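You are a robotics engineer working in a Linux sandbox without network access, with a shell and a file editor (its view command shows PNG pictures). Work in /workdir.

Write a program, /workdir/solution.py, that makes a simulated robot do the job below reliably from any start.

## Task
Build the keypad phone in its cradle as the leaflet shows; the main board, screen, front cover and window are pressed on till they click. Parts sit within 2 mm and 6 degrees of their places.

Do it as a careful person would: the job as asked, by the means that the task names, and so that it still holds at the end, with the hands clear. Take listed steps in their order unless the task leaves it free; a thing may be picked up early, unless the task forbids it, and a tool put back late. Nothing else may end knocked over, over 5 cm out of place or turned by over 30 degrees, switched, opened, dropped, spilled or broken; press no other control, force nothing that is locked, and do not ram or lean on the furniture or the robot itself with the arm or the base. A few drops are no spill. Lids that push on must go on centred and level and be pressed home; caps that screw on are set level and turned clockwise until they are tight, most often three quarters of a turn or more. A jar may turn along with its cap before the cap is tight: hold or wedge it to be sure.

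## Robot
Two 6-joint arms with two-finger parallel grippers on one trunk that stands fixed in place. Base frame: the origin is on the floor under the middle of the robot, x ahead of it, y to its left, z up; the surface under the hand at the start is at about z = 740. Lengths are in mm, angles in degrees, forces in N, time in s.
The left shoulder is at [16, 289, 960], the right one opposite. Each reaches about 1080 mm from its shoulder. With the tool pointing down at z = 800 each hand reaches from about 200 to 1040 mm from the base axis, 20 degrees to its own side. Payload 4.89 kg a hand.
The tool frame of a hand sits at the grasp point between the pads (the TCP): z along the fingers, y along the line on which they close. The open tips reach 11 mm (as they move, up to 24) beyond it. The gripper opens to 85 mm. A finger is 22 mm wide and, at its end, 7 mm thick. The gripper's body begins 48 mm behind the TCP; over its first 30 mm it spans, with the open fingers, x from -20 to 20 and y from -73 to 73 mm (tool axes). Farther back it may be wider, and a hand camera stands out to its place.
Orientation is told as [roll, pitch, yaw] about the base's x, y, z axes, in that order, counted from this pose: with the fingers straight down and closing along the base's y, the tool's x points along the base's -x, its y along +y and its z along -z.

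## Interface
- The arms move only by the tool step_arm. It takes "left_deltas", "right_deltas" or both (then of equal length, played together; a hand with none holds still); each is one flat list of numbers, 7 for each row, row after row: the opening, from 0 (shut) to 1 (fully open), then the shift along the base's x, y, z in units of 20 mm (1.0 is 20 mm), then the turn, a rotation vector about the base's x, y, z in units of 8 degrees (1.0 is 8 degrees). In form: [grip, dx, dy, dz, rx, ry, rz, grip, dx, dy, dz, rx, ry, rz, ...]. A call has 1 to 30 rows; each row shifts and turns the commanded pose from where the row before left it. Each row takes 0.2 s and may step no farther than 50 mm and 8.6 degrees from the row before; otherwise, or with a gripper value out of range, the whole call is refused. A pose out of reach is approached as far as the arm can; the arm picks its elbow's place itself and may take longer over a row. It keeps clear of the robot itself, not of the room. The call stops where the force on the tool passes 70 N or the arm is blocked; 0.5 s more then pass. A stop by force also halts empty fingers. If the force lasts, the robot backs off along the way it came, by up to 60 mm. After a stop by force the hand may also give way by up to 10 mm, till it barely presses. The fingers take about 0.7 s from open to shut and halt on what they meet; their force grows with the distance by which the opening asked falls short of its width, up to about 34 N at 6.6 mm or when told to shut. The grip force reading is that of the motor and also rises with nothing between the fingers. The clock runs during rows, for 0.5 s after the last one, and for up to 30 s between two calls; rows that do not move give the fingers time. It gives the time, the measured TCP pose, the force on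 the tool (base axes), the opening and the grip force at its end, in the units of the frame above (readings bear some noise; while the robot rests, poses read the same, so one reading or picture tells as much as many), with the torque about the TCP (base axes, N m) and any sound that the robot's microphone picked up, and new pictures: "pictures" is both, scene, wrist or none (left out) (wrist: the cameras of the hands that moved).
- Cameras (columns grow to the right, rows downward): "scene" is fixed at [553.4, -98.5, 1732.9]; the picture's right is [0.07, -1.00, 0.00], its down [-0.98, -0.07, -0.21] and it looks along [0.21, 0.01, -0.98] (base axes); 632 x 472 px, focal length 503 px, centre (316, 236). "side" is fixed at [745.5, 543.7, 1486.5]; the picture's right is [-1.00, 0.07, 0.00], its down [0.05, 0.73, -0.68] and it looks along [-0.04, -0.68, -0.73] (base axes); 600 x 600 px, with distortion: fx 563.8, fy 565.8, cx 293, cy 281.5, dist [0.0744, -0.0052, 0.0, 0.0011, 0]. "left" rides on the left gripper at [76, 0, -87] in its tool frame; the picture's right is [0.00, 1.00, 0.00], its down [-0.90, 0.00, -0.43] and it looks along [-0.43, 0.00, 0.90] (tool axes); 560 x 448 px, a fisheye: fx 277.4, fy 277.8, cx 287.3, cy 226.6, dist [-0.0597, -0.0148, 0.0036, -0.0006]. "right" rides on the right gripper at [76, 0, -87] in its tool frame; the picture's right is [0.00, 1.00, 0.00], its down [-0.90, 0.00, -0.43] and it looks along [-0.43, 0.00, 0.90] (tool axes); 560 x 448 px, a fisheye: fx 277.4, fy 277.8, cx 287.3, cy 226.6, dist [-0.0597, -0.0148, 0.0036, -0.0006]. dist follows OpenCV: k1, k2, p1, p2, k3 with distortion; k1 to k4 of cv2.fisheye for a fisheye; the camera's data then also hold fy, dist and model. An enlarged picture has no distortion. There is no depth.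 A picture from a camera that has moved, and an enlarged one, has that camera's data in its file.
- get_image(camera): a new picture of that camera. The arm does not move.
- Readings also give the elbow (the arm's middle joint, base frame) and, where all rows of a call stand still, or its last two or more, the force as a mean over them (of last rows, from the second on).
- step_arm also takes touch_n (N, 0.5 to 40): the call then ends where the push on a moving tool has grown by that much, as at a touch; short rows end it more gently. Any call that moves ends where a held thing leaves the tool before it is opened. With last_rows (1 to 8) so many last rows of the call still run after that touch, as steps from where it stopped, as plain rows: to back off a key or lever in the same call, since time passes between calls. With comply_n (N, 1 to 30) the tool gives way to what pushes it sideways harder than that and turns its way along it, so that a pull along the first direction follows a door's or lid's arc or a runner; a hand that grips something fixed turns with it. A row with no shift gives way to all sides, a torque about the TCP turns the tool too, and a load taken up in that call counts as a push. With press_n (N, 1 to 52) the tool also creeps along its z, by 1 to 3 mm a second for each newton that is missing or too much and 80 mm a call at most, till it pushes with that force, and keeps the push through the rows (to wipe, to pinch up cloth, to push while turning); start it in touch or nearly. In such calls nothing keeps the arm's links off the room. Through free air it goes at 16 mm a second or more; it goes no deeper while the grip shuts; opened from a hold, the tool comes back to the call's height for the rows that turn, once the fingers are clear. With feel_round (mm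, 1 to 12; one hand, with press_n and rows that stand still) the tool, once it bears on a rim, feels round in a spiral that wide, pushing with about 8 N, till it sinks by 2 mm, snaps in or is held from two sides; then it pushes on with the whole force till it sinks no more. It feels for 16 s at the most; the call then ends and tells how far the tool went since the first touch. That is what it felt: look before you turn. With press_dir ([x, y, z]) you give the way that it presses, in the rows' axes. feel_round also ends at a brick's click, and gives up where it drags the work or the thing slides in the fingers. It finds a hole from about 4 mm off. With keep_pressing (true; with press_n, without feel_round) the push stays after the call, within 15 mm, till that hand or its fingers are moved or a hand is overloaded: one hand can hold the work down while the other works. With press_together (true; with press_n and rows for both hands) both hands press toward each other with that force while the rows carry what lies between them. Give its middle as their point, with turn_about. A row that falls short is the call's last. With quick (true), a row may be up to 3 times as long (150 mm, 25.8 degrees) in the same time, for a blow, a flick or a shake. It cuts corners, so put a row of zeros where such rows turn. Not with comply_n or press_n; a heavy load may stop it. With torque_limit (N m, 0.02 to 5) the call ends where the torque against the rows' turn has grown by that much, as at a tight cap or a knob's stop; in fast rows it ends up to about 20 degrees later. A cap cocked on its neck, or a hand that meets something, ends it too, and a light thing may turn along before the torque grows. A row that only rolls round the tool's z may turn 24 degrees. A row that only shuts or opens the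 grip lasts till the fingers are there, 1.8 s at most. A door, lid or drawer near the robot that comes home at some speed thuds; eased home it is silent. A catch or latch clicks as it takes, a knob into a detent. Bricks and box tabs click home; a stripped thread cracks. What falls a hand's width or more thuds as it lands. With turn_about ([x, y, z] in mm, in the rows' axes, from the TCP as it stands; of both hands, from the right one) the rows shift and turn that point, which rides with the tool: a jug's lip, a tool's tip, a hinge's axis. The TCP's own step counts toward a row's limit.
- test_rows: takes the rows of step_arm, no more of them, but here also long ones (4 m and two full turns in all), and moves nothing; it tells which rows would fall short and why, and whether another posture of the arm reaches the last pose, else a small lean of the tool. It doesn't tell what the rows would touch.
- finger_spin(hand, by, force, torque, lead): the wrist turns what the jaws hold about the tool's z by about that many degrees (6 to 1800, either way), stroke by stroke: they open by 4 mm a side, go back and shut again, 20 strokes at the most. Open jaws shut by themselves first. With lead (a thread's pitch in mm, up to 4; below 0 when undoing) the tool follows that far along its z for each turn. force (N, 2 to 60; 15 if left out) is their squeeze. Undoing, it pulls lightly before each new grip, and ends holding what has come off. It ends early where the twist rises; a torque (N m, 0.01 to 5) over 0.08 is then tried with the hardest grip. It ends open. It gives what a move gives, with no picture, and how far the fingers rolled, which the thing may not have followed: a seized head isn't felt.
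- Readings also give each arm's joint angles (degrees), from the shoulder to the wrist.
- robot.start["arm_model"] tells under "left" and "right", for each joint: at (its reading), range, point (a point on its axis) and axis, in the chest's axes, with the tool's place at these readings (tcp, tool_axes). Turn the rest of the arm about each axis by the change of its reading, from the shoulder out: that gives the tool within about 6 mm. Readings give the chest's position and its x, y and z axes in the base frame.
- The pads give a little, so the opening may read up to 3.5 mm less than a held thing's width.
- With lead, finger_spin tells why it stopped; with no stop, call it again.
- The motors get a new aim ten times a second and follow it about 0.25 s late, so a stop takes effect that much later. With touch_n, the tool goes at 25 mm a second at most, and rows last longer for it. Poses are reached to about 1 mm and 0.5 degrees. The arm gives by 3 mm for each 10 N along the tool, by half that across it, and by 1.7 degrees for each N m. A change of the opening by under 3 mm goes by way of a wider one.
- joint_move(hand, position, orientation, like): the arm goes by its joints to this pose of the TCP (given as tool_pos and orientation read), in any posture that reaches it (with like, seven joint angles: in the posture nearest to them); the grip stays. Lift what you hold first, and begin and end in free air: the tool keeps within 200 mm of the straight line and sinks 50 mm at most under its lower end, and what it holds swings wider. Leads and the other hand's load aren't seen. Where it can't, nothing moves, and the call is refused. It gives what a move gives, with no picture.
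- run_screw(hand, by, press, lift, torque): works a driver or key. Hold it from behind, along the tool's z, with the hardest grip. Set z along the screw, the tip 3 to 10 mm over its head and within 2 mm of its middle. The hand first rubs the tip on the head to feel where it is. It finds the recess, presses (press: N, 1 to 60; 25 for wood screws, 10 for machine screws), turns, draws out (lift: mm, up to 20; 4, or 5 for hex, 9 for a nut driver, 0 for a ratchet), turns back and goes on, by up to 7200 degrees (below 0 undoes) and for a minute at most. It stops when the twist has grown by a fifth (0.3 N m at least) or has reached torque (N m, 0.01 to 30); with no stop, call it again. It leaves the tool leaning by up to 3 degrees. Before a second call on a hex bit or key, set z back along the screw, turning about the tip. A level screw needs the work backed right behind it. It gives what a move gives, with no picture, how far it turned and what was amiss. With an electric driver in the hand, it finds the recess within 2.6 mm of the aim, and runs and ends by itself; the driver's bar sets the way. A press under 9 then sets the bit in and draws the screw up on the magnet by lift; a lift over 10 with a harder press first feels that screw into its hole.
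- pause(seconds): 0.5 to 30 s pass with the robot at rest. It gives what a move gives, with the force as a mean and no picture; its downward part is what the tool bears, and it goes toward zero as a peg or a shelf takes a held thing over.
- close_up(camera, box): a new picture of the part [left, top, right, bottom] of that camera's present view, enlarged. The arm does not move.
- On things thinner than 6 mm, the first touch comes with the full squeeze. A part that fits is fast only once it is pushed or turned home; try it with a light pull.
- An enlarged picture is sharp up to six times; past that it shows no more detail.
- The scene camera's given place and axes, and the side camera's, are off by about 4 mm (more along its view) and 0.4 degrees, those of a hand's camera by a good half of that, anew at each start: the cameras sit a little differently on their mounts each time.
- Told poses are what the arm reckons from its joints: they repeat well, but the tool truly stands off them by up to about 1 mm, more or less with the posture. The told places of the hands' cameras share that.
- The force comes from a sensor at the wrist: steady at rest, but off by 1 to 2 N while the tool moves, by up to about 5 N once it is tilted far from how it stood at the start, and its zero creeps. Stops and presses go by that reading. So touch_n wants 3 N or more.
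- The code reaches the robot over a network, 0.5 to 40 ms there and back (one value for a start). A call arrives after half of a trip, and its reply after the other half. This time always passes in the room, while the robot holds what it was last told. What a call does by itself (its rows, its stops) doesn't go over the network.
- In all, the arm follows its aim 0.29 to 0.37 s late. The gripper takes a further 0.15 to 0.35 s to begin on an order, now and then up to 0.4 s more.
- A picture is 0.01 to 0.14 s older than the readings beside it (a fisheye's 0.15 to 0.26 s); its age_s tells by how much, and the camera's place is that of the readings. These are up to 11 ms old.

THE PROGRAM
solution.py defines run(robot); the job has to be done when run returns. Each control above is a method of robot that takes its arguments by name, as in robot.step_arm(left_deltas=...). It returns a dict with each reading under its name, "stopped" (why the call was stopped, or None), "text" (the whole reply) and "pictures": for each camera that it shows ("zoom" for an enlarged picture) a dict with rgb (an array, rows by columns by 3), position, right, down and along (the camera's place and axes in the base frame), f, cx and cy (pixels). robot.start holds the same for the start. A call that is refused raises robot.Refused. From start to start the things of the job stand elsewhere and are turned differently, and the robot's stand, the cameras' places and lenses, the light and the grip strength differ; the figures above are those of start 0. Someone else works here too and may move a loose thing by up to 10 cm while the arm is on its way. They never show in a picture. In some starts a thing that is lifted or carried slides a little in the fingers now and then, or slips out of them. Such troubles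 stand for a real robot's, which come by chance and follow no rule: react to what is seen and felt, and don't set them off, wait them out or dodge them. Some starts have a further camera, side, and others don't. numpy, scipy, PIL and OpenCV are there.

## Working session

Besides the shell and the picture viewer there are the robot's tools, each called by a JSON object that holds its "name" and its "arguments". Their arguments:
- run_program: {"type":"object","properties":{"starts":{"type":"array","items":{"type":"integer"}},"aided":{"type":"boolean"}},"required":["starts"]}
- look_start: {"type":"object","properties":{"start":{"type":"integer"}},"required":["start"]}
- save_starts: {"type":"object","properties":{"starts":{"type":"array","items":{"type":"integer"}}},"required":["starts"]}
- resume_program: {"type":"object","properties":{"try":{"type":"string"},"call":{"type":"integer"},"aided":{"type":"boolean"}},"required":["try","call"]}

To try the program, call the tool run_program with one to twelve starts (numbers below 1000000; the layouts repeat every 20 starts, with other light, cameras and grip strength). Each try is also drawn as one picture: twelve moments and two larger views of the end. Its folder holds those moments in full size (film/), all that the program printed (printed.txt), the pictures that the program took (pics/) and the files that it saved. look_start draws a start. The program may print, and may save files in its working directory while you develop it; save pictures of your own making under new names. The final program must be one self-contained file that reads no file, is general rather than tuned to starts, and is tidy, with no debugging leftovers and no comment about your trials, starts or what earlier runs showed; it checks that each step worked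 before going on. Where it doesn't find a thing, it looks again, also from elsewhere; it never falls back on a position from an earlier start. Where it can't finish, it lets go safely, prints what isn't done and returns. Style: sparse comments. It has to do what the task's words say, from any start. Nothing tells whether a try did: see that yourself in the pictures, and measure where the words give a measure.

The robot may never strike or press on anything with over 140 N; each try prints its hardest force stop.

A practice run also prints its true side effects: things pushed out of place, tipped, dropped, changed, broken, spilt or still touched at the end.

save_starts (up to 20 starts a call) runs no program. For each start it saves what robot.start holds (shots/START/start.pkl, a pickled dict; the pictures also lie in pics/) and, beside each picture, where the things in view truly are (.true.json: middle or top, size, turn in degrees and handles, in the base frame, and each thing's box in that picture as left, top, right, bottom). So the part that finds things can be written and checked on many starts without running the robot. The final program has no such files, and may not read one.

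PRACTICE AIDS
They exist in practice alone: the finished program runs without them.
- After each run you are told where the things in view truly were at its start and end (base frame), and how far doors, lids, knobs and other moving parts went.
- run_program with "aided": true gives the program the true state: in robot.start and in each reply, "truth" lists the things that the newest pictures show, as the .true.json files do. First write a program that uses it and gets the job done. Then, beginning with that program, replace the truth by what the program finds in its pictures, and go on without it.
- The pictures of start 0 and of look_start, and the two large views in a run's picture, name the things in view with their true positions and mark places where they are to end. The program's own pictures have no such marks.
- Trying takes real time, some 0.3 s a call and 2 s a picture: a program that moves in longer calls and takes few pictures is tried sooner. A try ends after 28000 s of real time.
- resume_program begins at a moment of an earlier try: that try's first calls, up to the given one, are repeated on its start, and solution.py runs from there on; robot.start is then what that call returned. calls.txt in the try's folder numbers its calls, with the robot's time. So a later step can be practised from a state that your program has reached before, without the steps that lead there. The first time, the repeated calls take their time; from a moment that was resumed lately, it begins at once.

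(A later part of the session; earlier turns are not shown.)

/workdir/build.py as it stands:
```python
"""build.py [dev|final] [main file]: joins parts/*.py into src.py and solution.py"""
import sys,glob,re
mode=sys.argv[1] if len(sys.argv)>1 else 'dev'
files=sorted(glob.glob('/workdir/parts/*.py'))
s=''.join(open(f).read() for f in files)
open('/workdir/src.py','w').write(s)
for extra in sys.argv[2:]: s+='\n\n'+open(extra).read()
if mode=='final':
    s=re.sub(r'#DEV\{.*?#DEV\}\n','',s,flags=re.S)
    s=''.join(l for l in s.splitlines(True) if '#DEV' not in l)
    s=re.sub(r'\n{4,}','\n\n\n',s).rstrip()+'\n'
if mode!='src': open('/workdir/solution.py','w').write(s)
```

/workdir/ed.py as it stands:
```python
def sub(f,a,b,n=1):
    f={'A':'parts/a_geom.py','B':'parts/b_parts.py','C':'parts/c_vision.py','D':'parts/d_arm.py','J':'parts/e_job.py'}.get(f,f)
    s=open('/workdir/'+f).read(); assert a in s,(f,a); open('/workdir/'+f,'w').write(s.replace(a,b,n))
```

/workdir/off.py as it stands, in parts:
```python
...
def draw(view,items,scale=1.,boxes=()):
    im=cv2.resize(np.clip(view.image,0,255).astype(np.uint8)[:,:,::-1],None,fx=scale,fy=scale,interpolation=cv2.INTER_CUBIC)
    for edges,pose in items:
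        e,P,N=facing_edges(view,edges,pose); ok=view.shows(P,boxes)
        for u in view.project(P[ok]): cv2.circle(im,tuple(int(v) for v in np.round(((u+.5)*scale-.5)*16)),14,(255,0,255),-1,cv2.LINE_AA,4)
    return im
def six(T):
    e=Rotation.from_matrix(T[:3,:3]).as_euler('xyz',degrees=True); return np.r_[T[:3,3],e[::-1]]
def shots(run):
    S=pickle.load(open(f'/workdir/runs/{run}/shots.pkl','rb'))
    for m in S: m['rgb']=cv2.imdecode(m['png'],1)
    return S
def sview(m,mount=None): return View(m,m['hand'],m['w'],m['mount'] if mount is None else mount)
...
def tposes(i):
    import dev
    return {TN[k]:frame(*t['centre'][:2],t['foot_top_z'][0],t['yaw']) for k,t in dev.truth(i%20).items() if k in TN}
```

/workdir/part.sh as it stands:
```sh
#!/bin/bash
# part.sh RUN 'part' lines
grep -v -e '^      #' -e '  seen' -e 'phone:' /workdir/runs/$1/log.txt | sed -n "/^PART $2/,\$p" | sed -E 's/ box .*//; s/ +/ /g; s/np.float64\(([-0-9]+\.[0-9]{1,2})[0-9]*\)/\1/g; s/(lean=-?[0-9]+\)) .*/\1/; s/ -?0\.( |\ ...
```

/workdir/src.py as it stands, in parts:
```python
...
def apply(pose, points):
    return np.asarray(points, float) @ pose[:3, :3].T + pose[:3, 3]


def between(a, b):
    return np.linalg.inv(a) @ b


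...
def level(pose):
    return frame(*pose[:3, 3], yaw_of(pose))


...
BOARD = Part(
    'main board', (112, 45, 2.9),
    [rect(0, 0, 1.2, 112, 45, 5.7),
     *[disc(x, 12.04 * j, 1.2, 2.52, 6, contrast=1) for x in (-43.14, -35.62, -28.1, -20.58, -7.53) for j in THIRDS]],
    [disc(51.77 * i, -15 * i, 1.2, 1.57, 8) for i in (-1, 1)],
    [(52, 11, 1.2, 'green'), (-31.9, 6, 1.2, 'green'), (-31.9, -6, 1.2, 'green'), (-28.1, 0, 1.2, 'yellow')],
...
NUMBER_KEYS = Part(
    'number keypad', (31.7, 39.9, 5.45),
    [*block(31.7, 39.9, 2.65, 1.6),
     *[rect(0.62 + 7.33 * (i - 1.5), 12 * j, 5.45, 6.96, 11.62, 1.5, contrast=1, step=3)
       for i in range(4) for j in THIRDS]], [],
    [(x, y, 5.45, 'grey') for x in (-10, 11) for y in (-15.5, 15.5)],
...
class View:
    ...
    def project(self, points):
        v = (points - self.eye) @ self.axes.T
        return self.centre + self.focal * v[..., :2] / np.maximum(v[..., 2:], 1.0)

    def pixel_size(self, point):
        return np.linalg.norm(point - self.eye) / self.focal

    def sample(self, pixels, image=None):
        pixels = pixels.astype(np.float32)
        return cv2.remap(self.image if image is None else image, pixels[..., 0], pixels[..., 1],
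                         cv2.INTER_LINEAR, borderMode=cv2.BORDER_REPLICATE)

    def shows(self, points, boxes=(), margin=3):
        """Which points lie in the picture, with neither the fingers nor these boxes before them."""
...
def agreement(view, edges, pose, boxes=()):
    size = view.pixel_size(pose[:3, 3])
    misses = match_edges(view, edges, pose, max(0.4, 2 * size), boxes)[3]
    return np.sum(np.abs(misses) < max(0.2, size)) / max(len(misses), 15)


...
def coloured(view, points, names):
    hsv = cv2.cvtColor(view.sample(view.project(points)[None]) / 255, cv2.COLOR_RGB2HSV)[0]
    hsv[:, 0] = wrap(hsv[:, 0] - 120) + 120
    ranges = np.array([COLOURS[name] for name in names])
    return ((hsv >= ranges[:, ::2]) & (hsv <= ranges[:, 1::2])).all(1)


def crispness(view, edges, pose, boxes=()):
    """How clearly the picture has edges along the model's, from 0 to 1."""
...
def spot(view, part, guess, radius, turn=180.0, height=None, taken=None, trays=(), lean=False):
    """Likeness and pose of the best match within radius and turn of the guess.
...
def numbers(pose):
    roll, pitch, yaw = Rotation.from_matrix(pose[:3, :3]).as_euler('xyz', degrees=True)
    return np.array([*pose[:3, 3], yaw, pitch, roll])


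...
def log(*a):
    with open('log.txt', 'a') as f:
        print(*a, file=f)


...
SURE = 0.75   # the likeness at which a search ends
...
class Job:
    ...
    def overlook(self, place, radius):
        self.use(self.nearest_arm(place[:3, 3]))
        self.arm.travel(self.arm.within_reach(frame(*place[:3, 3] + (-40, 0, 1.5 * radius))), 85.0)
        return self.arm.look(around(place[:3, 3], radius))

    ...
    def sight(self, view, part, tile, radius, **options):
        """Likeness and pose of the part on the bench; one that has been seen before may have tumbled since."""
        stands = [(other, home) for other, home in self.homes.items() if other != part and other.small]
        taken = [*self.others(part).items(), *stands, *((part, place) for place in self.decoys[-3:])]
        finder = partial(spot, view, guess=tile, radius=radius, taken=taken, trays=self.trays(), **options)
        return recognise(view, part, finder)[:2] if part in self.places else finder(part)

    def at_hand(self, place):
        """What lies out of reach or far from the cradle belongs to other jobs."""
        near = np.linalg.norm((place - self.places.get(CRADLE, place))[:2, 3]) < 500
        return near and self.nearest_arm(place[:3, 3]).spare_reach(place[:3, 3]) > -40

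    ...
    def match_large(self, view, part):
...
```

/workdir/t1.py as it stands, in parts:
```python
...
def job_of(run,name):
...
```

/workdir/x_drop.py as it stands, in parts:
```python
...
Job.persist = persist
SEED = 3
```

{"name": "run_program", "arguments": {"starts": [70,76,73,1006,2011,2016,2017,2015]}}

```text
start 70: the program ran to its end; ended at 826 s after 430 calls; force stops 0; side effects: none; picture: runs/061_start70/film.png
truly, at the start (base frame, mm): back shell middle [561.0, 116.0, 745.0], turned -43.0 degrees; slim battery middle [789.0, 326.0, 754.0], turned -85.0 degrees; round loudspeaker middle [726.0, 359.0, 754.0], turned -85.0 degrees; vibration motor middle [729.0, 321.0, 754.0], turned -85.0 degrees; square camera middle [732.0, 281.0, 754.0], turned -85.0 degrees; torch lamp middle [676.0, 355.0, 754.0], turned -85.0 degrees; earpiece middle [679.0, 317.0, 753.0], turned -85.0 degrees; number keypad middle [689.0, -31.0, 754.0], turned -95.0 degrees; call keypad middle [758.0, -115.0, 754.0], turned -95.0 degrees; main board middle [616.0, 312.0, 752.0], turned -85.0 degrees; small screen middle [763.0, -45.0, 753.0], turned -95.0 degrees; front cover middle [575.0, -60.0, 749.0], turned 77.0 degrees; screen window middle [684.0, -99.0, 752.0], turned -95.0 degrees; fascia parts board middle [676.0, -66.0, 745.0], turned -95.0 degrees; small parts board middle [701.0, 319.0, 745.0], turned -85.0 degrees; button cap middle [588.0, 565.0, 756.0], turned -90.0 degrees
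truly, at the end (base frame, mm): back shell middle [690.0, 110.0, 757.0], turned -90.0 degrees; slim battery middle [690.0, 132.0, 756.0], turned -90.0 degrees; round loudspeaker middle [682.0, 92.0, 756.0], turned -90.0 degrees; vibration motor middle [703.0, 91.0, 756.0], turned -90.0 degrees; square camera middle [690.0, 72.0, 756.0], turned -89.0 degrees; torch lamp middle [690.0, 60.0, 756.0], turned -90.0 degrees; earpiece middle [691.0, 58.0, 762.0], turned -90.0 degrees; number keypad middle [691.0, 142.0, 764.0], turned -90.0 degrees; call keypad middle [690.0, 118.0, 764.0], turned -90.0 degrees; main board middle [690.0, 110.0, 761.0], turned -90.0 degrees; small screen middle [690.0, 86.0, 762.0], turned -90.0 degrees; front cover middle [690.0, 110.0, 762.0], turned -90.0 degrees; screen window middle [691.0, 85.0, 767.0], turned -90.0 degrees; button cap middle [588.0, 565.0, 756.0], turned -90.0 degrees; charge display middle [655.0, 535.0, 754.0], turned -90.0 degrees; charging board middle [655.0, 597.0, 758.0], turned -90.0 degrees
The phone is built.

start 76: the program ran to its end; ended at 825 s after 423 calls; force stops 0; side effects: none; picture: runs/061_start76/film.png
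truly, at the start (base frame, mm): back shell middle [610.0, 3.0, 745.0], turned -28.0 degrees; slim battery middle [849.0, 303.0, 754.0], turned -86.0 degrees; round loudspeaker middle [786.0, 336.0, 754.0], turned -86.0 degrees; vibration motor middle [789.0, 298.0, 754.0], turned -86.0 degrees; square camera middle [792.0, 258.0, 754.0], turned -86.0 degrees; torch lamp middle [736.0, 333.0, 754.0], turned -86.0 degrees; earpiece middle [739.0, 295.0, 753.0], turned -86.0 degrees; microphone middle [742.0, 255.0, 753.0], turned -86.0 degrees; number keypad middle [702.0, -124.0, 754.0], turned -82.0 degrees; call keypad middle [786.0, -192.0, 754.0], turned -82.0 degrees; main board middle [676.0, 290.0, 752.0], turned -86.0 degrees; small screen middle [777.0, -122.0, 753.0], turned -82.0 degrees; front cover middle [593.0, -188.0, 749.0], turned -69.0 degrees; screen window middle [711.0, -192.0, 752.0], turned -82.0 degrees; fascia parts board middle [696.0, -161.0, 745.0], turned -82.0 degrees; small parts board middle [761.0, 296.0, 745.0], turned -86.0 degrees
truly, at the end (base frame, mm): back shell middle [740.0, 60.0, 757.0], turned -90.0 degrees; slim battery middle [741.0, 82.0, 756.0], turned -90.0 degrees; round loudspeaker middle [732.0, 41.0, 756.0], turned -90.0 degrees; vibration motor middle [753.0, 41.0, 756.0], turned -90.0 degrees; square camera middle [740.0, 22.0, 756.0], turned -90.0 degrees; torch lamp middle [740.0, 10.0, 756.0], turned -90.0 degrees; earpiece middle [740.0, 9.0, 762.0], turned -89.0 degrees; microphone middle [737.0, 112.0, 762.0], turned -90.0 degrees; number keypad middle [741.0, 92.0, 764.0], turned -90.0 degrees; call keypad middle [740.0, 68.0, 764.0], turned -90.0 degrees; main board middle [740.0, 60.0, 761.0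], turned -90.0 degrees; small screen middle [740.0, 36.0, 762.0], turned -90.0 degrees; front cover middle [740.0, 60.0, 762.0], turned -90.0 degrees; screen window middle [740.0, 35.0, 767.0], turned -90.0 degrees; charge display middle [705.0, 485.0, 754.0], turned -90.0 degrees; charging board middle [705.0, 547.0, 758.0], turned -90.0 degrees
The phone is built.

start 73: the program ran to its end; ended at 867 s after 460 calls; force stops 0; side effects: none; picture: runs/061_start73/film.png
truly, at the start (base frame, mm): back shell middle [615.0, 10.0, 745.0], turned -33.0 degrees; slim battery middle [810.0, 277.0, 754.0], turned -86.0 degrees; round loudspeaker middle [747.0, 310.0, 754.0], turned -86.0 degrees; vibration motor middle [750.0, 272.0, 754.0], turned -86.0 degrees; square camera middle [753.0, 232.0, 754.0], turned -86.0 degrees; torch lamp middle [697.0, 306.0, 754.0], turned -86.0 degrees; earpiece middle [700.0, 268.0, 753.0], turned -86.0 degrees; microphone middle [703.0, 228.0, 753.0], turned -86.0 degrees; number keypad middle [671.0, -130.0, 754.0], turned -73.0 degrees; call keypad middle [766.0, -183.0, 754.0], turned -73.0 degrees; main board middle [637.0, 263.0, 752.0], turned -86.0 degrees; small screen middle [745.0, -116.0, 753.0], turned -73.0 degrees; front cover middle [590.0, -217.0, 749.0], turned 172.0 degrees; screen window middle [692.0, -195.0, 752.0], turned -73.0 degrees; fascia parts board middle [672.0, -168.0, 745.0], turned -73.0 degrees; red scrap tray middle [780.0, -415.0, 750.0], turned -90.0 degrees
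truly, at the end (base frame, mm): back shell middle [740.0, 60.0, 757.0], turned -90.0 degrees; slim battery middle [740.0, 82.0, 756.0], turned -91.0 degrees; round loudspeaker middle [733.0, 41.0, 756.0], turned -90.0 degrees; vibration motor middle [753.0, 41.0, 756.0], turned -91.0 degrees; square camera middle [740.0, 22.0, 756.0], turned -91.0 degrees; torch lamp middle [740.0, 10.0, 756.0], turned -90.0 degrees; earpiece middle [740.0, 9.0, 762.0], turned -90.0 degrees; microphone middle [736.0, 113.0, 762.0], turned -88.0 degrees; number keypad middle [740.0, 92.0, 764.0], turned -90.0 degrees; call keypad middle [740.0, 68.0, 764.0], turned -90.0 degrees; main board middle [740.0, 60.0, 761.0], turned -90.0 degrees; small screen middle [740.0, 36.0, 762.0], turned -90.0 degrees; front cover middle [740.0, 60.0, 762.0], turned -90.0 degrees; screen window middle [740.0, 35.0, 767.0], turned -92.0 degrees; button cap middle [638.0, 515.0, 756.0], turned -90.0 degrees; charge display middle [705.0, 485.0, 754.0], turned -90.0 degrees
The phone is built.

start 1006: the program ran to its end; ended at 865 s after 466 calls; force stops 0; side effects: none; picture: runs/061_start1006/film.png
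truly, at the start (base frame, mm): back shell middle [499.0, -11.0, 745.0], turned -145.0 degrees; slim battery middle [634.0, 217.0, 754.0], turned -89.0 degrees; round loudspeaker middle [573.0, 254.0, 754.0], turned -89.0 degrees; vibration motor middle [574.0, 216.0, 754.0], turned -89.0 degrees; square camera middle [575.0, 176.0, 754.0], turned -89.0 degrees; torch lamp middle [523.0, 253.0, 754.0], turned -89.0 degrees; earpiece middle [524.0, 215.0, 753.0], turned -89.0 degrees; microphone middle [525.0, 175.0, 753.0], turned -89.0 degrees; number keypad middle [607.0, -133.0, 754.0], turned -85.0 degrees; call keypad middle [689.0, -204.0, 754.0], turned -85.0 degrees; main board middle [461.0, 213.0, 752.0], turned -89.0 degrees; small screen middle [682.0, -134.0, 753.0], turned -85.0 degrees; front cover middle [509.0, -196.0, 749.0], turned 38.0 degrees; screen window middle [613.0, -201.0, 752.0], turned -85.0 degrees; torch plate middle [680.0, 423.0, 753.0], turned -90.0 degrees; port plate middle [680.0, 465.0, 753.0], turned -90.0 degrees
truly, at the end (base frame, mm): back shell middle [641.0, 10.0, 757.0], turned -90.0 degrees; slim battery middle [641.0, 32.0, 756.0], turned -90.0 degrees; round loudspeaker middle [633.0, -9.0, 756.0], turned -86.0 degrees; vibration motor middle [654.0, -9.0, 756.0], turned -90.0 degrees; square camera middle [640.0, -28.0, 756.0], turned -89.0 degrees; torch lamp middle [640.0, -40.0, 756.0], turned -90.0 degrees; earpiece middle [641.0, -42.0, 762.0], turned -90.0 degrees; microphone middle [636.0, 63.0, 762.0], turned -90.0 degrees; number keypad middle [641.0, 42.0, 764.0], turned -90.0 degrees; call keypad middle [640.0, 18.0, 764.0], turned -90.0 degrees; main board middle [641.0, 10.0, 761.0], turned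 -90.0 degrees; small screen middle [640.0, -14.0, 762.0], turned -90.0 degrees; front cover middle [641.0, 10.0, 762.0], turned -90.0 degrees; screen window middle [640.0, -15.0, 767.0], turned -92.0 degrees; button cap middle [538.0, 465.0, 756.0], turned -90.0 degrees; charging board middle [605.0, 497.0, 758.0], turned -90.0 degrees
The phone is built.

start 2011: the program ran to its end; ended at 840 s after 442 calls; force stops 0; side effects: none; picture: runs/061_start2011/film.png
truly, at the start (base frame, mm): back shell middle [777.0, 119.0, 745.0], turned -89.0 degrees; slim battery middle [702.0, 326.0, 754.0], turned -74.0 degrees; round loudspeaker middle [634.0, 345.0, 754.0], turned -74.0 degrees; vibration motor middle [645.0, 309.0, 754.0], turned -74.0 degrees; square camera middle [656.0, 271.0, 754.0], turned -74.0 degrees; torch lamp middle [586.0, 331.0, 754.0], turned -74.0 degrees; earpiece middle [597.0, 295.0, 753.0], turned -74.0 degrees; microphone middle [608.0, 257.0, 753.0], turned -74.0 degrees; number keypad middle [670.0, -123.0, 754.0], turned -96.0 degrees; call keypad middle [737.0, -208.0, 754.0], turned -96.0 degrees; main board middle [536.0, 277.0, 752.0], turned -74.0 degrees; small screen middle [744.0, -139.0, 753.0], turned -96.0 degrees; front cover middle [552.0, -161.0, 749.0], turned -136.0 degrees; screen window middle [663.0, -191.0, 752.0], turned -96.0 degrees; torch plate middle [730.0, 473.0, 753.0], turned -90.0 degrees; charge display middle [655.0, 485.0, 754.0], turned -90.0 degrees
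truly, at the end (base frame, mm): back shell middle [691.0, 60.0, 757.0], turned -90.0 degrees; slim battery middle [690.0, 83.0, 756.0], turned -90.0 degrees; round loudspeaker middle [682.0, 42.0, 756.0], turned -90.0 degrees; vibration motor middle [703.0, 42.0, 756.0], turned -90.0 degrees; square camera middle [690.0, 22.0, 756.0], turned -90.0 degrees; torch lamp middle [690.0, 10.0, 756.0], turned -90.0 degrees; earpiece middle [691.0, 8.0, 762.0], turned -90.0 degrees; microphone middle [687.0, 113.0, 762.0], turned -90.0 degrees; number keypad middle [691.0, 92.0, 764.0], turned -90.0 degrees; call keypad middle [691.0, 68.0, 764.0], turned -90.0 degrees; main board middle [691.0, 60.0, 761.0], turned -90.0 degrees; small screen middle [690.0, 36.0, 762.0], turned -90.0 degrees; front cover middle [691.0, 60.0, 762.0], turned -90.0 degrees; screen window middle [690.0, 35.0, 767.0], turned -89.0 degrees; button cap middle [588.0, 515.0, 756.0], turned -90.0 degrees; charge display middle [655.0, 485.0, 754.0], turned -90.0 degrees
The phone is built.

start 2016: the program ran to its end; ended at 851 s after 437 calls; force stops 0; side effects: none; picture: runs/061_start2016/film.png
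truly, at the start (base frame, mm): back shell middle [610.0, 3.0, 745.0], turned -28.0 degrees; slim battery middle [849.0, 303.0, 754.0], turned -86.0 degrees; round loudspeaker middle [786.0, 336.0, 754.0], turned -86.0 degrees; vibration motor middle [789.0, 298.0, 754.0], turned -86.0 degrees; square camera middle [792.0, 258.0, 754.0], turned -86.0 degrees; torch lamp middle [736.0, 333.0, 754.0], turned -86.0 degrees; earpiece middle [739.0, 295.0, 753.0], turned -86.0 degrees; microphone middle [742.0, 255.0, 753.0], turned -86.0 degrees; number keypad middle [702.0, -124.0, 754.0], turned -82.0 degrees; call keypad middle [786.0, -192.0, 754.0], turned -82.0 degrees; main board middle [676.0, 290.0, 752.0], turned -86.0 degrees; small screen middle [777.0, -122.0, 753.0], turned -82.0 degrees; front cover middle [593.0, -188.0, 749.0], turned -69.0 degrees; screen window middle [711.0, -192.0, 752.0], turned -82.0 degrees; fascia parts board middle [696.0, -161.0, 745.0], turned -82.0 degrees; small parts board middle [761.0, 296.0, 745.0], turned -86.0 degrees
truly, at the end (base frame, mm): back shell middle [741.0, 60.0, 757.0], turned -90.0 degrees; slim battery middle [741.0, 82.0, 756.0], turned -90.0 degrees; round loudspeaker middle [733.0, 41.0, 756.0], turned -90.0 degrees; vibration motor middle [754.0, 41.0, 756.0], turned -90.0 degrees; square camera middle [741.0, 22.0, 756.0], turned -91.0 degrees; torch lamp middle [740.0, 9.0, 756.0], turned -90.0 degrees; earpiece middle [741.0, 8.0, 762.0], turned -92.0 degrees; number keypad middle [741.0, 92.0, 764.0], turned -90.0 degrees; call keypad middle [740.0, 68.0, 764.0], turned -90.0 degrees; main board middle [741.0, 60.0, 761.0], turned -90.0 degrees; small screen middle [741.0, 36.0, 762.0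], turned -90.0 degrees; front cover middle [741.0, 60.0, 762.0], turned -90.0 degrees; screen window middle [741.0, 35.0, 767.0], turned -91.0 degrees; button cap middle [638.0, 515.0, 756.0], turned -90.0 degrees; charge display middle [705.0, 485.0, 754.0], turned -90.0 degrees; charging board middle [705.0, 547.0, 758.0], turned -90.0 degrees
Trouble: the back shell was not where it had been.
The phone is built.

start 2017: the program ran to its end; ended at 1094 s after 548 calls; force stops 0; side effects: none; picture: runs/061_start2017/film.png
truly, at the start (base frame, mm): back shell middle [915.0, 119.0, 745.0], turned 87.0 degrees; slim battery middle [760.0, 339.0, 754.0], turned -77.0 degrees; round loudspeaker middle [694.0, 363.0, 754.0], turned -77.0 degrees; vibration motor middle [702.0, 326.0, 754.0], turned -77.0 degrees; square camera middle [711.0, 287.0, 754.0], turned -77.0 degrees; torch lamp middle [645.0, 352.0, 754.0], turned -77.0 degrees; earpiece middle [653.0, 315.0, 753.0], turned -77.0 degrees; microphone middle [662.0, 276.0, 753.0], turned -77.0 degrees; number keypad middle [731.0, -91.0, 754.0], turned -110.0 degrees; call keypad middle [774.0, -190.0, 754.0], turned -110.0 degrees; main board middle [592.0, 301.0, 752.0], turned -77.0 degrees; small screen middle [798.0, -124.0, 753.0], turned -110.0 degrees; front cover middle [609.0, -109.0, 749.0], turned -4.0 degrees; screen window middle [707.0, -155.0, 752.0], turned -110.0 degrees; small parts board middle [675.0, 320.0, 745.0], turned -77.0 degrees; fascia parts board middle [709.0, -122.0, 745.0], turned -110.0 degrees
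truly, at the end (base frame, mm): back shell middle [741.0, 110.0, 757.0], turned -90.0 degrees; slim battery middle [741.0, 131.0, 756.0], turned -90.0 degrees; round loudspeaker middle [732.0, 90.0, 756.0], turned -88.0 degrees; vibration motor middle [754.0, 91.0, 756.0], turned -90.0 degrees; square camera middle [740.0, 71.0, 756.0], turned -90.0 degrees; torch lamp middle [740.0, 59.0, 756.0], turned -90.0 degrees; earpiece middle [741.0, 58.0, 762.0], turned -90.0 degrees; microphone middle [736.0, 162.0, 762.0], turned 90.0 degrees; number keypad middle [740.0, 141.0, 764.0], turned -90.0 degrees; call keypad middle [741.0, 117.0, 764.0], turned -90.0 degrees; main board middle [741.0, 110.0, 761.0], turned -90.0 degrees; small screen middle [741.0, 86.0, 762.0], turned -90.0 degrees; front cover middle [741.0, 110.0, 762.0], turned -90.0 degrees; screen window middle [741.0, 84.0, 767.0], turned -90.0 degrees; button cap middle [638.0, 565.0, 756.0], turned -90.0 degrees; charge display middle [705.0, 535.0, 754.0], turned -90.0 degrees
Trouble: stopped in row 8 (left hand): the held thing left the tool.
Trouble: stopped in row 7 (left hand): the held thing left the tool.
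Trouble: the microphone was not where it had been.
The phone is built.

start 2015: the program ran to its end; ended at 889 s after 462 calls; force stops 0; side effects: none; picture: runs/061_start2015/film.png
truly, at the start (base frame, mm): back shell middle [572.0, 61.0, 745.0], turned 44.0 degrees; slim battery middle [777.0, 229.0, 754.0], turned -107.0 degrees; round loudspeaker middle [731.0, 283.0, 754.0], turned -107.0 degrees; vibration motor middle [719.0, 246.0, 754.0], turned -107.0 degrees; square camera middle [708.0, 208.0, 754.0], turned -107.0 degrees; torch lamp middle [683.0, 297.0, 754.0], turned -107.0 degrees; earpiece middle [672.0, 261.0, 753.0], turned -107.0 degrees; microphone middle [660.0, 223.0, 753.0], turned -107.0 degrees; number keypad middle [646.0, -95.0, 754.0], turned -92.0 degrees; call keypad middle [718.0, -176.0, 754.0], turned -92.0 degrees; main board middle [611.0, 280.0, 752.0], turned -107.0 degrees; small screen middle [720.0, -106.0, 753.0], turned -92.0 degrees; front cover middle [562.0, -128.0, 749.0], turned -92.0 degrees; screen window middle [643.0, -163.0, 752.0], turned -92.0 degrees; torch plate middle [730.0, 473.0, 753.0], turned -90.0 degrees; charge display middle [655.0, 485.0, 754.0], turned -90.0 degrees
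truly, at the end (base frame, mm): back shell middle [690.0, 60.0, 757.0], turned -90.0 degrees; slim battery middle [690.0, 82.0, 756.0], turned -90.0 degrees; round loudspeaker middle [682.0, 42.0, 756.0], turned -91.0 degrees; vibration motor middle [703.0, 41.0, 756.0], turned -90.0 degrees; square camera middle [690.0, 22.0, 756.0], turned -90.0 degrees; torch lamp middle [690.0, 10.0, 756.0], turned -90.0 degrees; earpiece middle [690.0, 8.0, 762.0], turned -90.0 degrees; microphone middle [687.0, 112.0, 762.0], turned -87.0 degrees; number keypad middle [690.0, 92.0, 764.0], turned -90.0 degrees; call keypad middle [690.0, 68.0, 764.0], turned -91.0 degrees; main board middle [690.0, 60.0, 761.0], turned -90.0 degrees; small screen middle [690.0, 36.0, 762.0], turned -90.0 degrees; front cover middle [690.0, 60.0, 762.0], turned -91.0 degrees; screen window middle [690.0, 35.0, 767.0], turned -89.0 degrees; button cap middle [588.0, 515.0, 756.0], turned -90.0 degrees; charge display middle [655.0, 485.0, 754.0], turned -90.0 degrees
Trouble: stopped in row 1 (left hand): the held thing left the tool.
The phone is built.
```

```bash
cd /workdir && cat > t43.py <<'EOF'
import sys,glob,re,collections
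D=collections.defaultdict(lambda: collections.defaultdict(list))
nums=lambda s:[float(x) for x in re.findall(r'-?\d+\.?\d*',s)]
for r in sys.argv[1].split(','):
  for d in sorted(glob.glob(f'runs/{r}_start*')):
    n=d.split('start')[-1]; cur='cradle'; bad=False; seen=set()
    for l in open(d+'/log.txt'):
        if l.startswith('PART'):
            if l[5:].strip()!=cur: bad=False
            cur=l[5:].strip()
        if l.startswith('TROUBLE'): bad=True
        m=re.match(r'  (seen|kit|locate|INSPECT) ([a-z ]+) (.*)',l)
        if m and not bad:
            v=nums(m[3]); D[m[2]][m[1]].append((v[0],n))
            if m[1]=='INSPECT': D[m[2]]['mark'].append((v[1],n))
        m=re.match(r'  (open fingers|in hand|phone:)[a-z ]* ([\d.]+)',l)
        if m and not bad: D[cur][m[1]].append((float(m[2]),n))
        if l.startswith('CAL'): D['cradle']['-median'].append((-nums(l)[-1],n))
for p,K in D.items(): print(f'{p[:10]:10s}',' | '.join(k[:4]+' '+' '.join(f'{v:.2f}({n})' for v,n in sorted(V)[:2]) for k,V in K.items()))
EOF
python3 t43.py 048,057,061; python3 st.py 061 | cut -c1-60 | grep -v 'coaxed 0 (>1: 0) trouble 0'
```

```text
cradle     seen 0.99(67) 0.99(73) | loca 0.98(55) 0.98(57) | -med -0.12(60) -0.11(55)
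back shell seen 0.73(61) 0.75(50) | loca 0.00(2016) 0.00(50) | open 0.63(61) 0.88(68) | in h 0.88(73) 0.89(67) | INSP 0.86(73) 0.89(60) | mark 0.56(73) 0.66(2017)
battery    seen 0.87(2016) 0.87(60) | loca 0.88(2011) 0.88(62) | open 0.71(76) 0.75(2017) | in h 0.78(73) 0.80(64) | phon 0.84(1006) 0.84(73) | INSP 0.85(67) 0.86(73) | mark 0.98(73) 0.99(2011)
main board seen 0.65(67) 0.84(57) | loca 0.56(70) 0.59(56) | open 0.81(51) 0.84(56) | in h 0.78(2016) 0.79(51) | phon 0.52(62) 0.60(61) | INSP 0.62(62) 0.67(51) | mark 0.92(62) 0.92(68)
screen     seen 0.74(61) 0.80(52) | loca 0.93(2011) 0.93(50) | open 0.58(73) 0.66(69) | in h 0.74(2017) 0.76(2011) | phon 0.70(2015) 0.72(76) | INSP 0.85(53) 0.86(2015) | mark 0.96(51) 0.96(52)
call keypa seen 0.73(57) 0.73(76) | loca 0.87(55) 0.87(67) | open 0.82(1006) 0.84(62) | in h 0.79(58) 0.83(2015) | phon 0.66(2015) 0.69(1006) | INSP 0.79(69) 0.82(62) | mark 0.78(2011) 0.78(54)
number key seen 0.45(1006) 0.46(2015) | loca 0.93(1006) 0.94(51) | open 0.91(2011) 0.91(51) | in h 0.46(76) 0.50(50) | phon 0.64(62) 0.65(66) | INSP 0.55(1006) 0.62(58) | mark 0.73(66) 0.80(61)
front cove seen 0.95(57) 0.95(76) | loca 0.93(1006) 0.94(54) | open 0.76(60) 0.78(54) | in h 0.78(58) 0.80(50) | phon 0.00(1006) 0.00(2011) | INSP 0.78(73) 0.82(1006) | mark 0.92(1006) 0.94(52)
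window     seen 0.56(67) 0.68(59) | loca 0.91(57) 0.91(61) | open 0.79(51) 0.81(50) | in h 0.56(52) 0.63(60) | phon 0.60(66) 0.70(59) | INSP 0.49(76) 0.50(2011) | mark 0.16(2011) 0.19(68)
vibration  kit 0.91(73) 0.92(62) | loca 0.95(73) 0.97(51) | open 0.84(76) 0.85(1006) | in h 0.73(52) 0.79(1006) | phon 0.79(73) 0.83(62) | INSP 0.96(51) 0.96(73) | mark 0.87(62) 0.90(64)
loudspeake kit 0.89(73) 0.90(55) | loca 0.79(57) 0.80(51) | open 0.94(51) 0.95(50) | in h 0.70(52) 0.71(52) | phon 0.77(2017) 0.80(73) | INSP 0.73(57) 0.77(62) | mark 0.91(62) 0.93(69)
torch lamp kit 0.82(73) 0.84(64) | loca 0.91(62) 0.91(67) | open 0.77(59) 0.77(60) | in h 0.62(73) 0.71(62) | phon 0.73(73) 0.78(60) | INSP 0.89(64) 0.89(73) | mark 0.96(60) 0.96(62)
camera     kit 0.78(67) 0.79(62) | loca 0.68(1006) 0.70(68) | open 0.69(55) 0.73(60) | in h 0.69(76) 0.71(60) | phon 0.83(73) 0.85(62) | INSP 0.95(66) 0.95(73) | mark 0.68(73) 0.70(2011)
microphone kit 0.81(67) 0.81(73) | loca 0.97(64) 0.98(67) | open 0.83(60) 0.85(73) | in h 0.65(64) 0.67(70) | phon 0.69(62) 0.72(51) | INSP 0.67(58) 0.71(51) | mark 0.92(58) 0.94(69)
earpiece   kit 0.86(51) 0.86(64) | loca 0.94(73) 0.95(62) | open 0.77(54) 0.80(65) | in h 0.48(1006) 0.52(55) | phon 0.82(60) 0.83(51) | INSP 0.43(64) 0.48(73) | mark 0.86(2017) 0.93(60)
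back shell       n=8 coaxed 0 (>1: 0) trouble 1 insp med [-0
microphone       n=8 coaxed 0 (>1: 0) trouble 1 insp med [-0
earpiece         n=8 coaxed 0 (>1: 0) trouble 1 insp med [0.
window           n=8 coaxed 4 (>1: 0) trouble 0 insp med [ 0
```

```bash
cd /workdir && grep -h 'seen number' runs/0{48,57,61}_start*/log.txt | awk '{print $4,$5,$6,$7}' | tr -d '[]' | sort -n | head -14 | tr '\n' ';'; echo; grep 'seen number' runs/061_start{1006,2015}/log.txt; grep -h 'locate main board' runs/0{48,57,61}_start*/log.txt | awk '{print $4}' | sort -n | tr '\n' ' '; echo; cat t27.py; cat > t44.py <<'EOF'
from t1 import *
ims=[]
for run,n in (('061_start1006',6),('061_start2015',15),('061_start76',76),('061_start2011',11)):
    S=shots(run)[:8]; t=tposes(n)[NUMBER_KEYS]
    for i,m in enumerate(S):
        v=sview(m)
        if v.shows(t[:3,3][None],margin=40)[0]:
            s,p=spot(v,NUMBER_KEYS,t,12,180); pts=apply(p,[c[:3] for c in NUMBER_KEYS.colours])
            print(run,i,round(s,2),'px',round(v.pixel_size(t[:3,3]),2),'crisp',round(crispness(v,NUMBER_KEYS.outline,p),2),'agree',round(agreement(v,NUMBER_KEYS.outline,p),2),'col',coloured(v,pts,['grey']*4).mean(),six(between(t,p))[:4])
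            u=v.project(t[:3,3]).astype(int)*5; ims.append(draw(v,[(NUMBER_KEYS.outline,p)],5)[u[1]-170:u[1]+170,u[0]-170:u[0]+170])
cv2.imwrite('v/a.png',np.hstack(ims[:4]))
EOF
python3 build.py src; python3 t44.py
```

```text
0.45 0.27 0.26 0.1;0.46 0.23 0.23 0.19;0.5 0.23 0.07 0.07;0.5 0.24 0.23 0.18;0.5 0.41 0.2 0.2;0.52 0.27 0.23 0.16;0.54 0.34 0.31 0.3;0.56 0.24 0.03 0.;0.58 0.3 0.25 0.21;0.58 0.3 0.27 0.26;0.58 0.33 0.07 0.02;0.58 0.58 0.31 0.27;0.59 0.47 0.25 0.09;0.6 0.32 0.26 0.13;
runs/061_start1006/log.txt:  seen number keypad [0.45 0.27 0.26 0.1 ] [ 608.04 -131.38  748.69  -85.6 ]
runs/061_start1006/log.txt:  seen number keypad [0.54 0.34 0.31 0.3 ] [ 606.74 -128.19  747.11  -85.1 ]
runs/061_start2015/log.txt:  seen number keypad [0.46 0.23 0.23 0.19] [646.62 -95.61 747.38 -92.99]
main main main main main main main main main main main main main main main main main main main main main main main main main main main main main main main main main main main main main main main main main main main main main main main main main main main main main main main main main main main main main main 0.56 0.59 0.83 0.84 0.88 0.89 0.89 0.89 0.9 0.9 0.9 0.92 0.92 0.92 0.93 0.93 0.93 0.93 0.93 0.94 0.94 0.94 0.94 0.94 0.95 0.95 0.95 0.96 0.96 0.97 0.97 
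from t1 import *
import glob
from multiprocessing import Pool
def one(run):
    S=pickle.load(open(f'/workdir/runs/{run}/shots.pkl','rb'))[:8]
    if len(S)<8 or S[0]['tag']!='survey': return
    for m in S: m['rgb']=cv2.imdecode(m['png'],1)
    st=pickle.load(open(f'runs/{run}/states.pkl','rb'))['back shell']; P={p.name:p for p in ORDER+[CRADLE]}
    j=Job.__new__(Job); j.places={p:st['places'][p.name] for p in (CRADLE,SHELL,BATTERY,BOARD,SCREEN)}; j.homes={}; j.built=[]; j.decoys=[]
    tiles=[frame(x, y, TABLE + 7, -90) for y in (330, 110, -110, -330) for x in (580,800)]
    M=[j.sight(sview(m),CALL_KEYS,t,125) for m,t in zip(S,tiles)]; tr=st['places']['call keypad']
    good=[s for s,p in M if np.linalg.norm((p-tr)[:2,3])<10]; bad=[s*j.at_hand(p) for s,p in M if np.linalg.norm((p-tr)[:2,3])>=10]
    return f'{run[4:]} {max(good,default=0):.2f}/{max(bad,default=0):.2f}'
if __name__=='__main__':
    runs=[d[5:] for d in sorted(glob.glob('runs/048_start*')+glob.glob('runs/049_start*')+glob.glob('runs/038_start*')+glob.glob('runs/043_start*'))]
    with Pool(2) as pool: print(' | '.join(str(r) for r in pool.map(one,runs)))
061_start1006 4 0.46 px 0.89 crisp 0.33 agree 0.64 col 1.0 [-1.83 -0.22  1.07 -0.23]
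061_start1006 5 0.65 px 0.85 crisp 0.61 agree 0.7 col 1.0 [-2.52 -1.16  1.98  0.25]
061_start1006 6 0.45 px 0.99 crisp 0.38 agree 0.54 col 1.0 [-5.35  1.67  0.33 -0.33]
061_start2015 2 0.57 px 1.03 crisp 0.4 agree 0.81 col 1.0 [  4.94   1.03   0.52 179.34]
061_start2015 4 0.47 px 0.93 crisp 0.36 agree 0.61 col 1.0 [ 0.67 -1.1  -0.14 -0.84]
061_start2015 5 0.6 px 0.83 crisp 0.56 agree 0.65 col 1.0 [ 0.61 -2.71  0.36 -0.26]
061_start76 2 0.44 px 1.12 crisp 0.32 agree 0.62 col 1.0 [ 1.9  -0.93  0.64 -0.77]
061_start76 4 0.45 px 0.99 crisp 0.34 agree 0.6 col 1.0 [ 3.07  0.35  1.21 -0.61]
061_start76 5 0.58 px 0.83 crisp 0.5 agree 0.67 col 1.0 [ 2.57 -2.11  0.46  0.05]
061_start76 6 0.46 px 1.09 crisp 0.37 agree 0.57 col 1.0 [-0.1   0.43 -0.14 -0.94]
061_start2011 4 0.63 px 0.95 crisp 0.45 agree 0.88 col 1.0 [ 0.05  1.15 -0.93  0.22]
061_start2011 5 0.79 px 0.83 crisp 0.64 agree 0.98 col 1.0 [0.46 0.54 0.22 0.57]
061_start2011 6 0.53 px 1.06 crisp 0.4 agree 0.69 col 1.0 [-1.03  0.15 -0.26  0.17]
```

View /workdir/v/a.png

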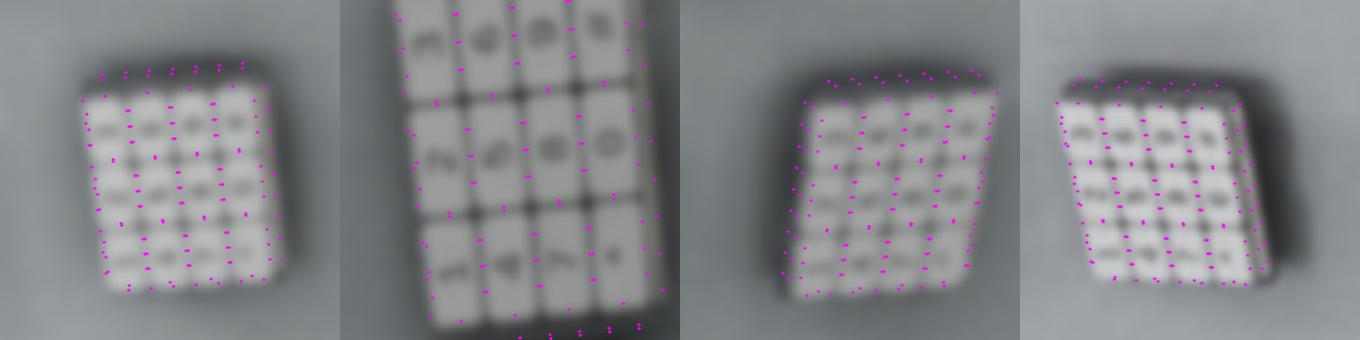

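```bash
cd /workdir && python3 - <<'EOF'
from ed import sub
sub('J', """            matches = [self.sight(view, part, tile, 125) for view, tile in zip(views, tiles)]
            score, pose = max(((score * self.at_hand(pose), pose) for score, pose in matches), key=first)
            log('  seen', part.name, np.sort([m[0] for m in matches])[::-1][:4], numbers(pose)[:4])  #DEV
""", """            matches = [self.sight(view, part, tile, 125) for view, tile in zip(views, tiles)]
            matches = sorted(((score * self.at_hand(pose), pose) for score, pose in matches), key=first, reverse=True)
            for score, pose in matches[:3]:
                if score > 0.2 and max(map(first, matches)) < SURE:
                    matches.append(self.sight(self.overlook(pose, 70), part, level(pose), 20, height=3))
            score, pose = max(matches, key=first)
            log('  seen', part.name, np.array([m[0] for m in matches[:4]]), np.array([m[0] for m in matches[len(tiles):]]), numbers(pose)[:4])  #DEV
""")
EOF
./part.sh 061_start70 'main board' 5 | cut -c1-140; ./part.sh 048_start56 'main board' 5 | cut -c1-140; cat > t45.py <<'EOF'
from t1 import *
import re
ims=[]
for run in ('061_start70','048_start56'):
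    S=shots(run); i=[k for k,m in enumerate(S) if m['tag']=='locate main board'][0]; v=sview(S[i]); j=job_of(run,'main board'); s,p=j.match_large(v,BOARD)
    pts=apply(p,[c[:3] for c in BOARD.colours])
    print(run,i,round(s,2),'crisp',round(crispness(v,BOARD.outline,p),2),'agree',round(agreement(v,BOARD.outline,p),2),coloured(v,pts,[c[3] for c in BOARD.colours]),cv2.cvtColor(v.sample(v.project(pts)[None])/255,cv2.COLOR_RGB2HSV)[0].round(2).tolist())
    ims.append(cv2.resize(draw(v,[(BOARD.outline,p)]),(450,450)))
cv2.imwrite('v/a.png',np.hstack(ims))
EOF
python3 build.py src; python3 t45.py | cut -c1-420
```

```text
PART main board <61>
 locate main board 0.56 [616.94 310.97 751.27 -85.42 0 0. ] moved [ 2.01 -2.45 4.04 -0.13] 
 felt -0.35 pose [616.94 310.91 750.92 -85.42 0 -0. ]
 grip [ 0 0. 45. -3.2 9. 0 0. ] costs [0. 0.7 0.82 0.82] usual 0.0 <62>
 open fingers 0.92 [ 0.04 0.09 -18.39 -0.12 0.1 -0.1 ]  <63>
PART main board <63>
 locate main board 0.59 [676.1 289.94 751.22 -85.76 0 0. ] moved [ 2.37 -0.49 4.57 -0.11] 
 felt -0.3 pose [676.09 289.91 750.92 -85.78 0 0. ] 0.91
 grip [ 0 0. 45. -3.2 9. 0 0. ] costs [0. 0.7 0.93 0.93] usual 0.0 <64>
 open fingers 0.84 [ 0.04 -0.24 -18.58 -0.03 -0.1 0 ]  <65>
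061_start70 61 0.56 crisp 0.82 agree 0.9 [ True  True  True False] [[139.9499969482422, 0.33000001311302185, 0.44999998807907104], [140.60000610351562, 0.44999998807907104, 0.3400000035762787], [141.30999755859375, 0.4699999988079071, 0.3400000035762787], [45.380001068115234, 0.6100000143051147, 0.25999999046325684]]
048_start56 63 0.9 crisp 0.87 agree 0.93 [ True  True  True  True] [[144.72999572753906, 0.3700000047683716, 0.4300000071525574], [144.77000427246094, 0.4099999964237213, 0.3400000035762787], [145.4499969482422, 0.550000011920929, 0.30000001192092896], [48.16999816894531, 0.6000000238418579, 0.30000001192092896]]
```

View /workdir/v/a.png

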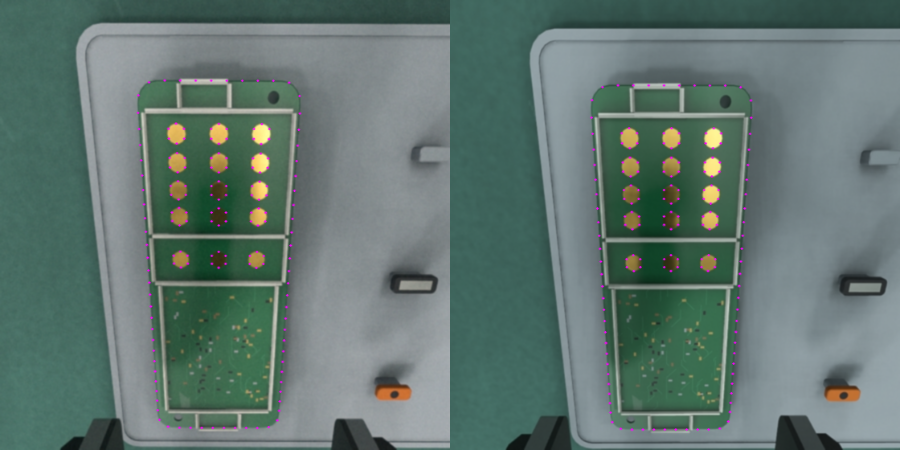

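```bash
cd /workdir && python3 - <<'EOF'
from ed import sub
sub('B', """(-28.1, 0, 1.2, 'yellow')""", """(-28.1, 0, 1.2, 'gold')""")
EOF
sed -i 's/^SEED = 3/SEED = 4/' x_drop.py; python3 build.py dev x_drop.py && python3 -c "import solution" && rm -rf parts_062 && cp -r parts parts_062
```

```text
(no output)
```

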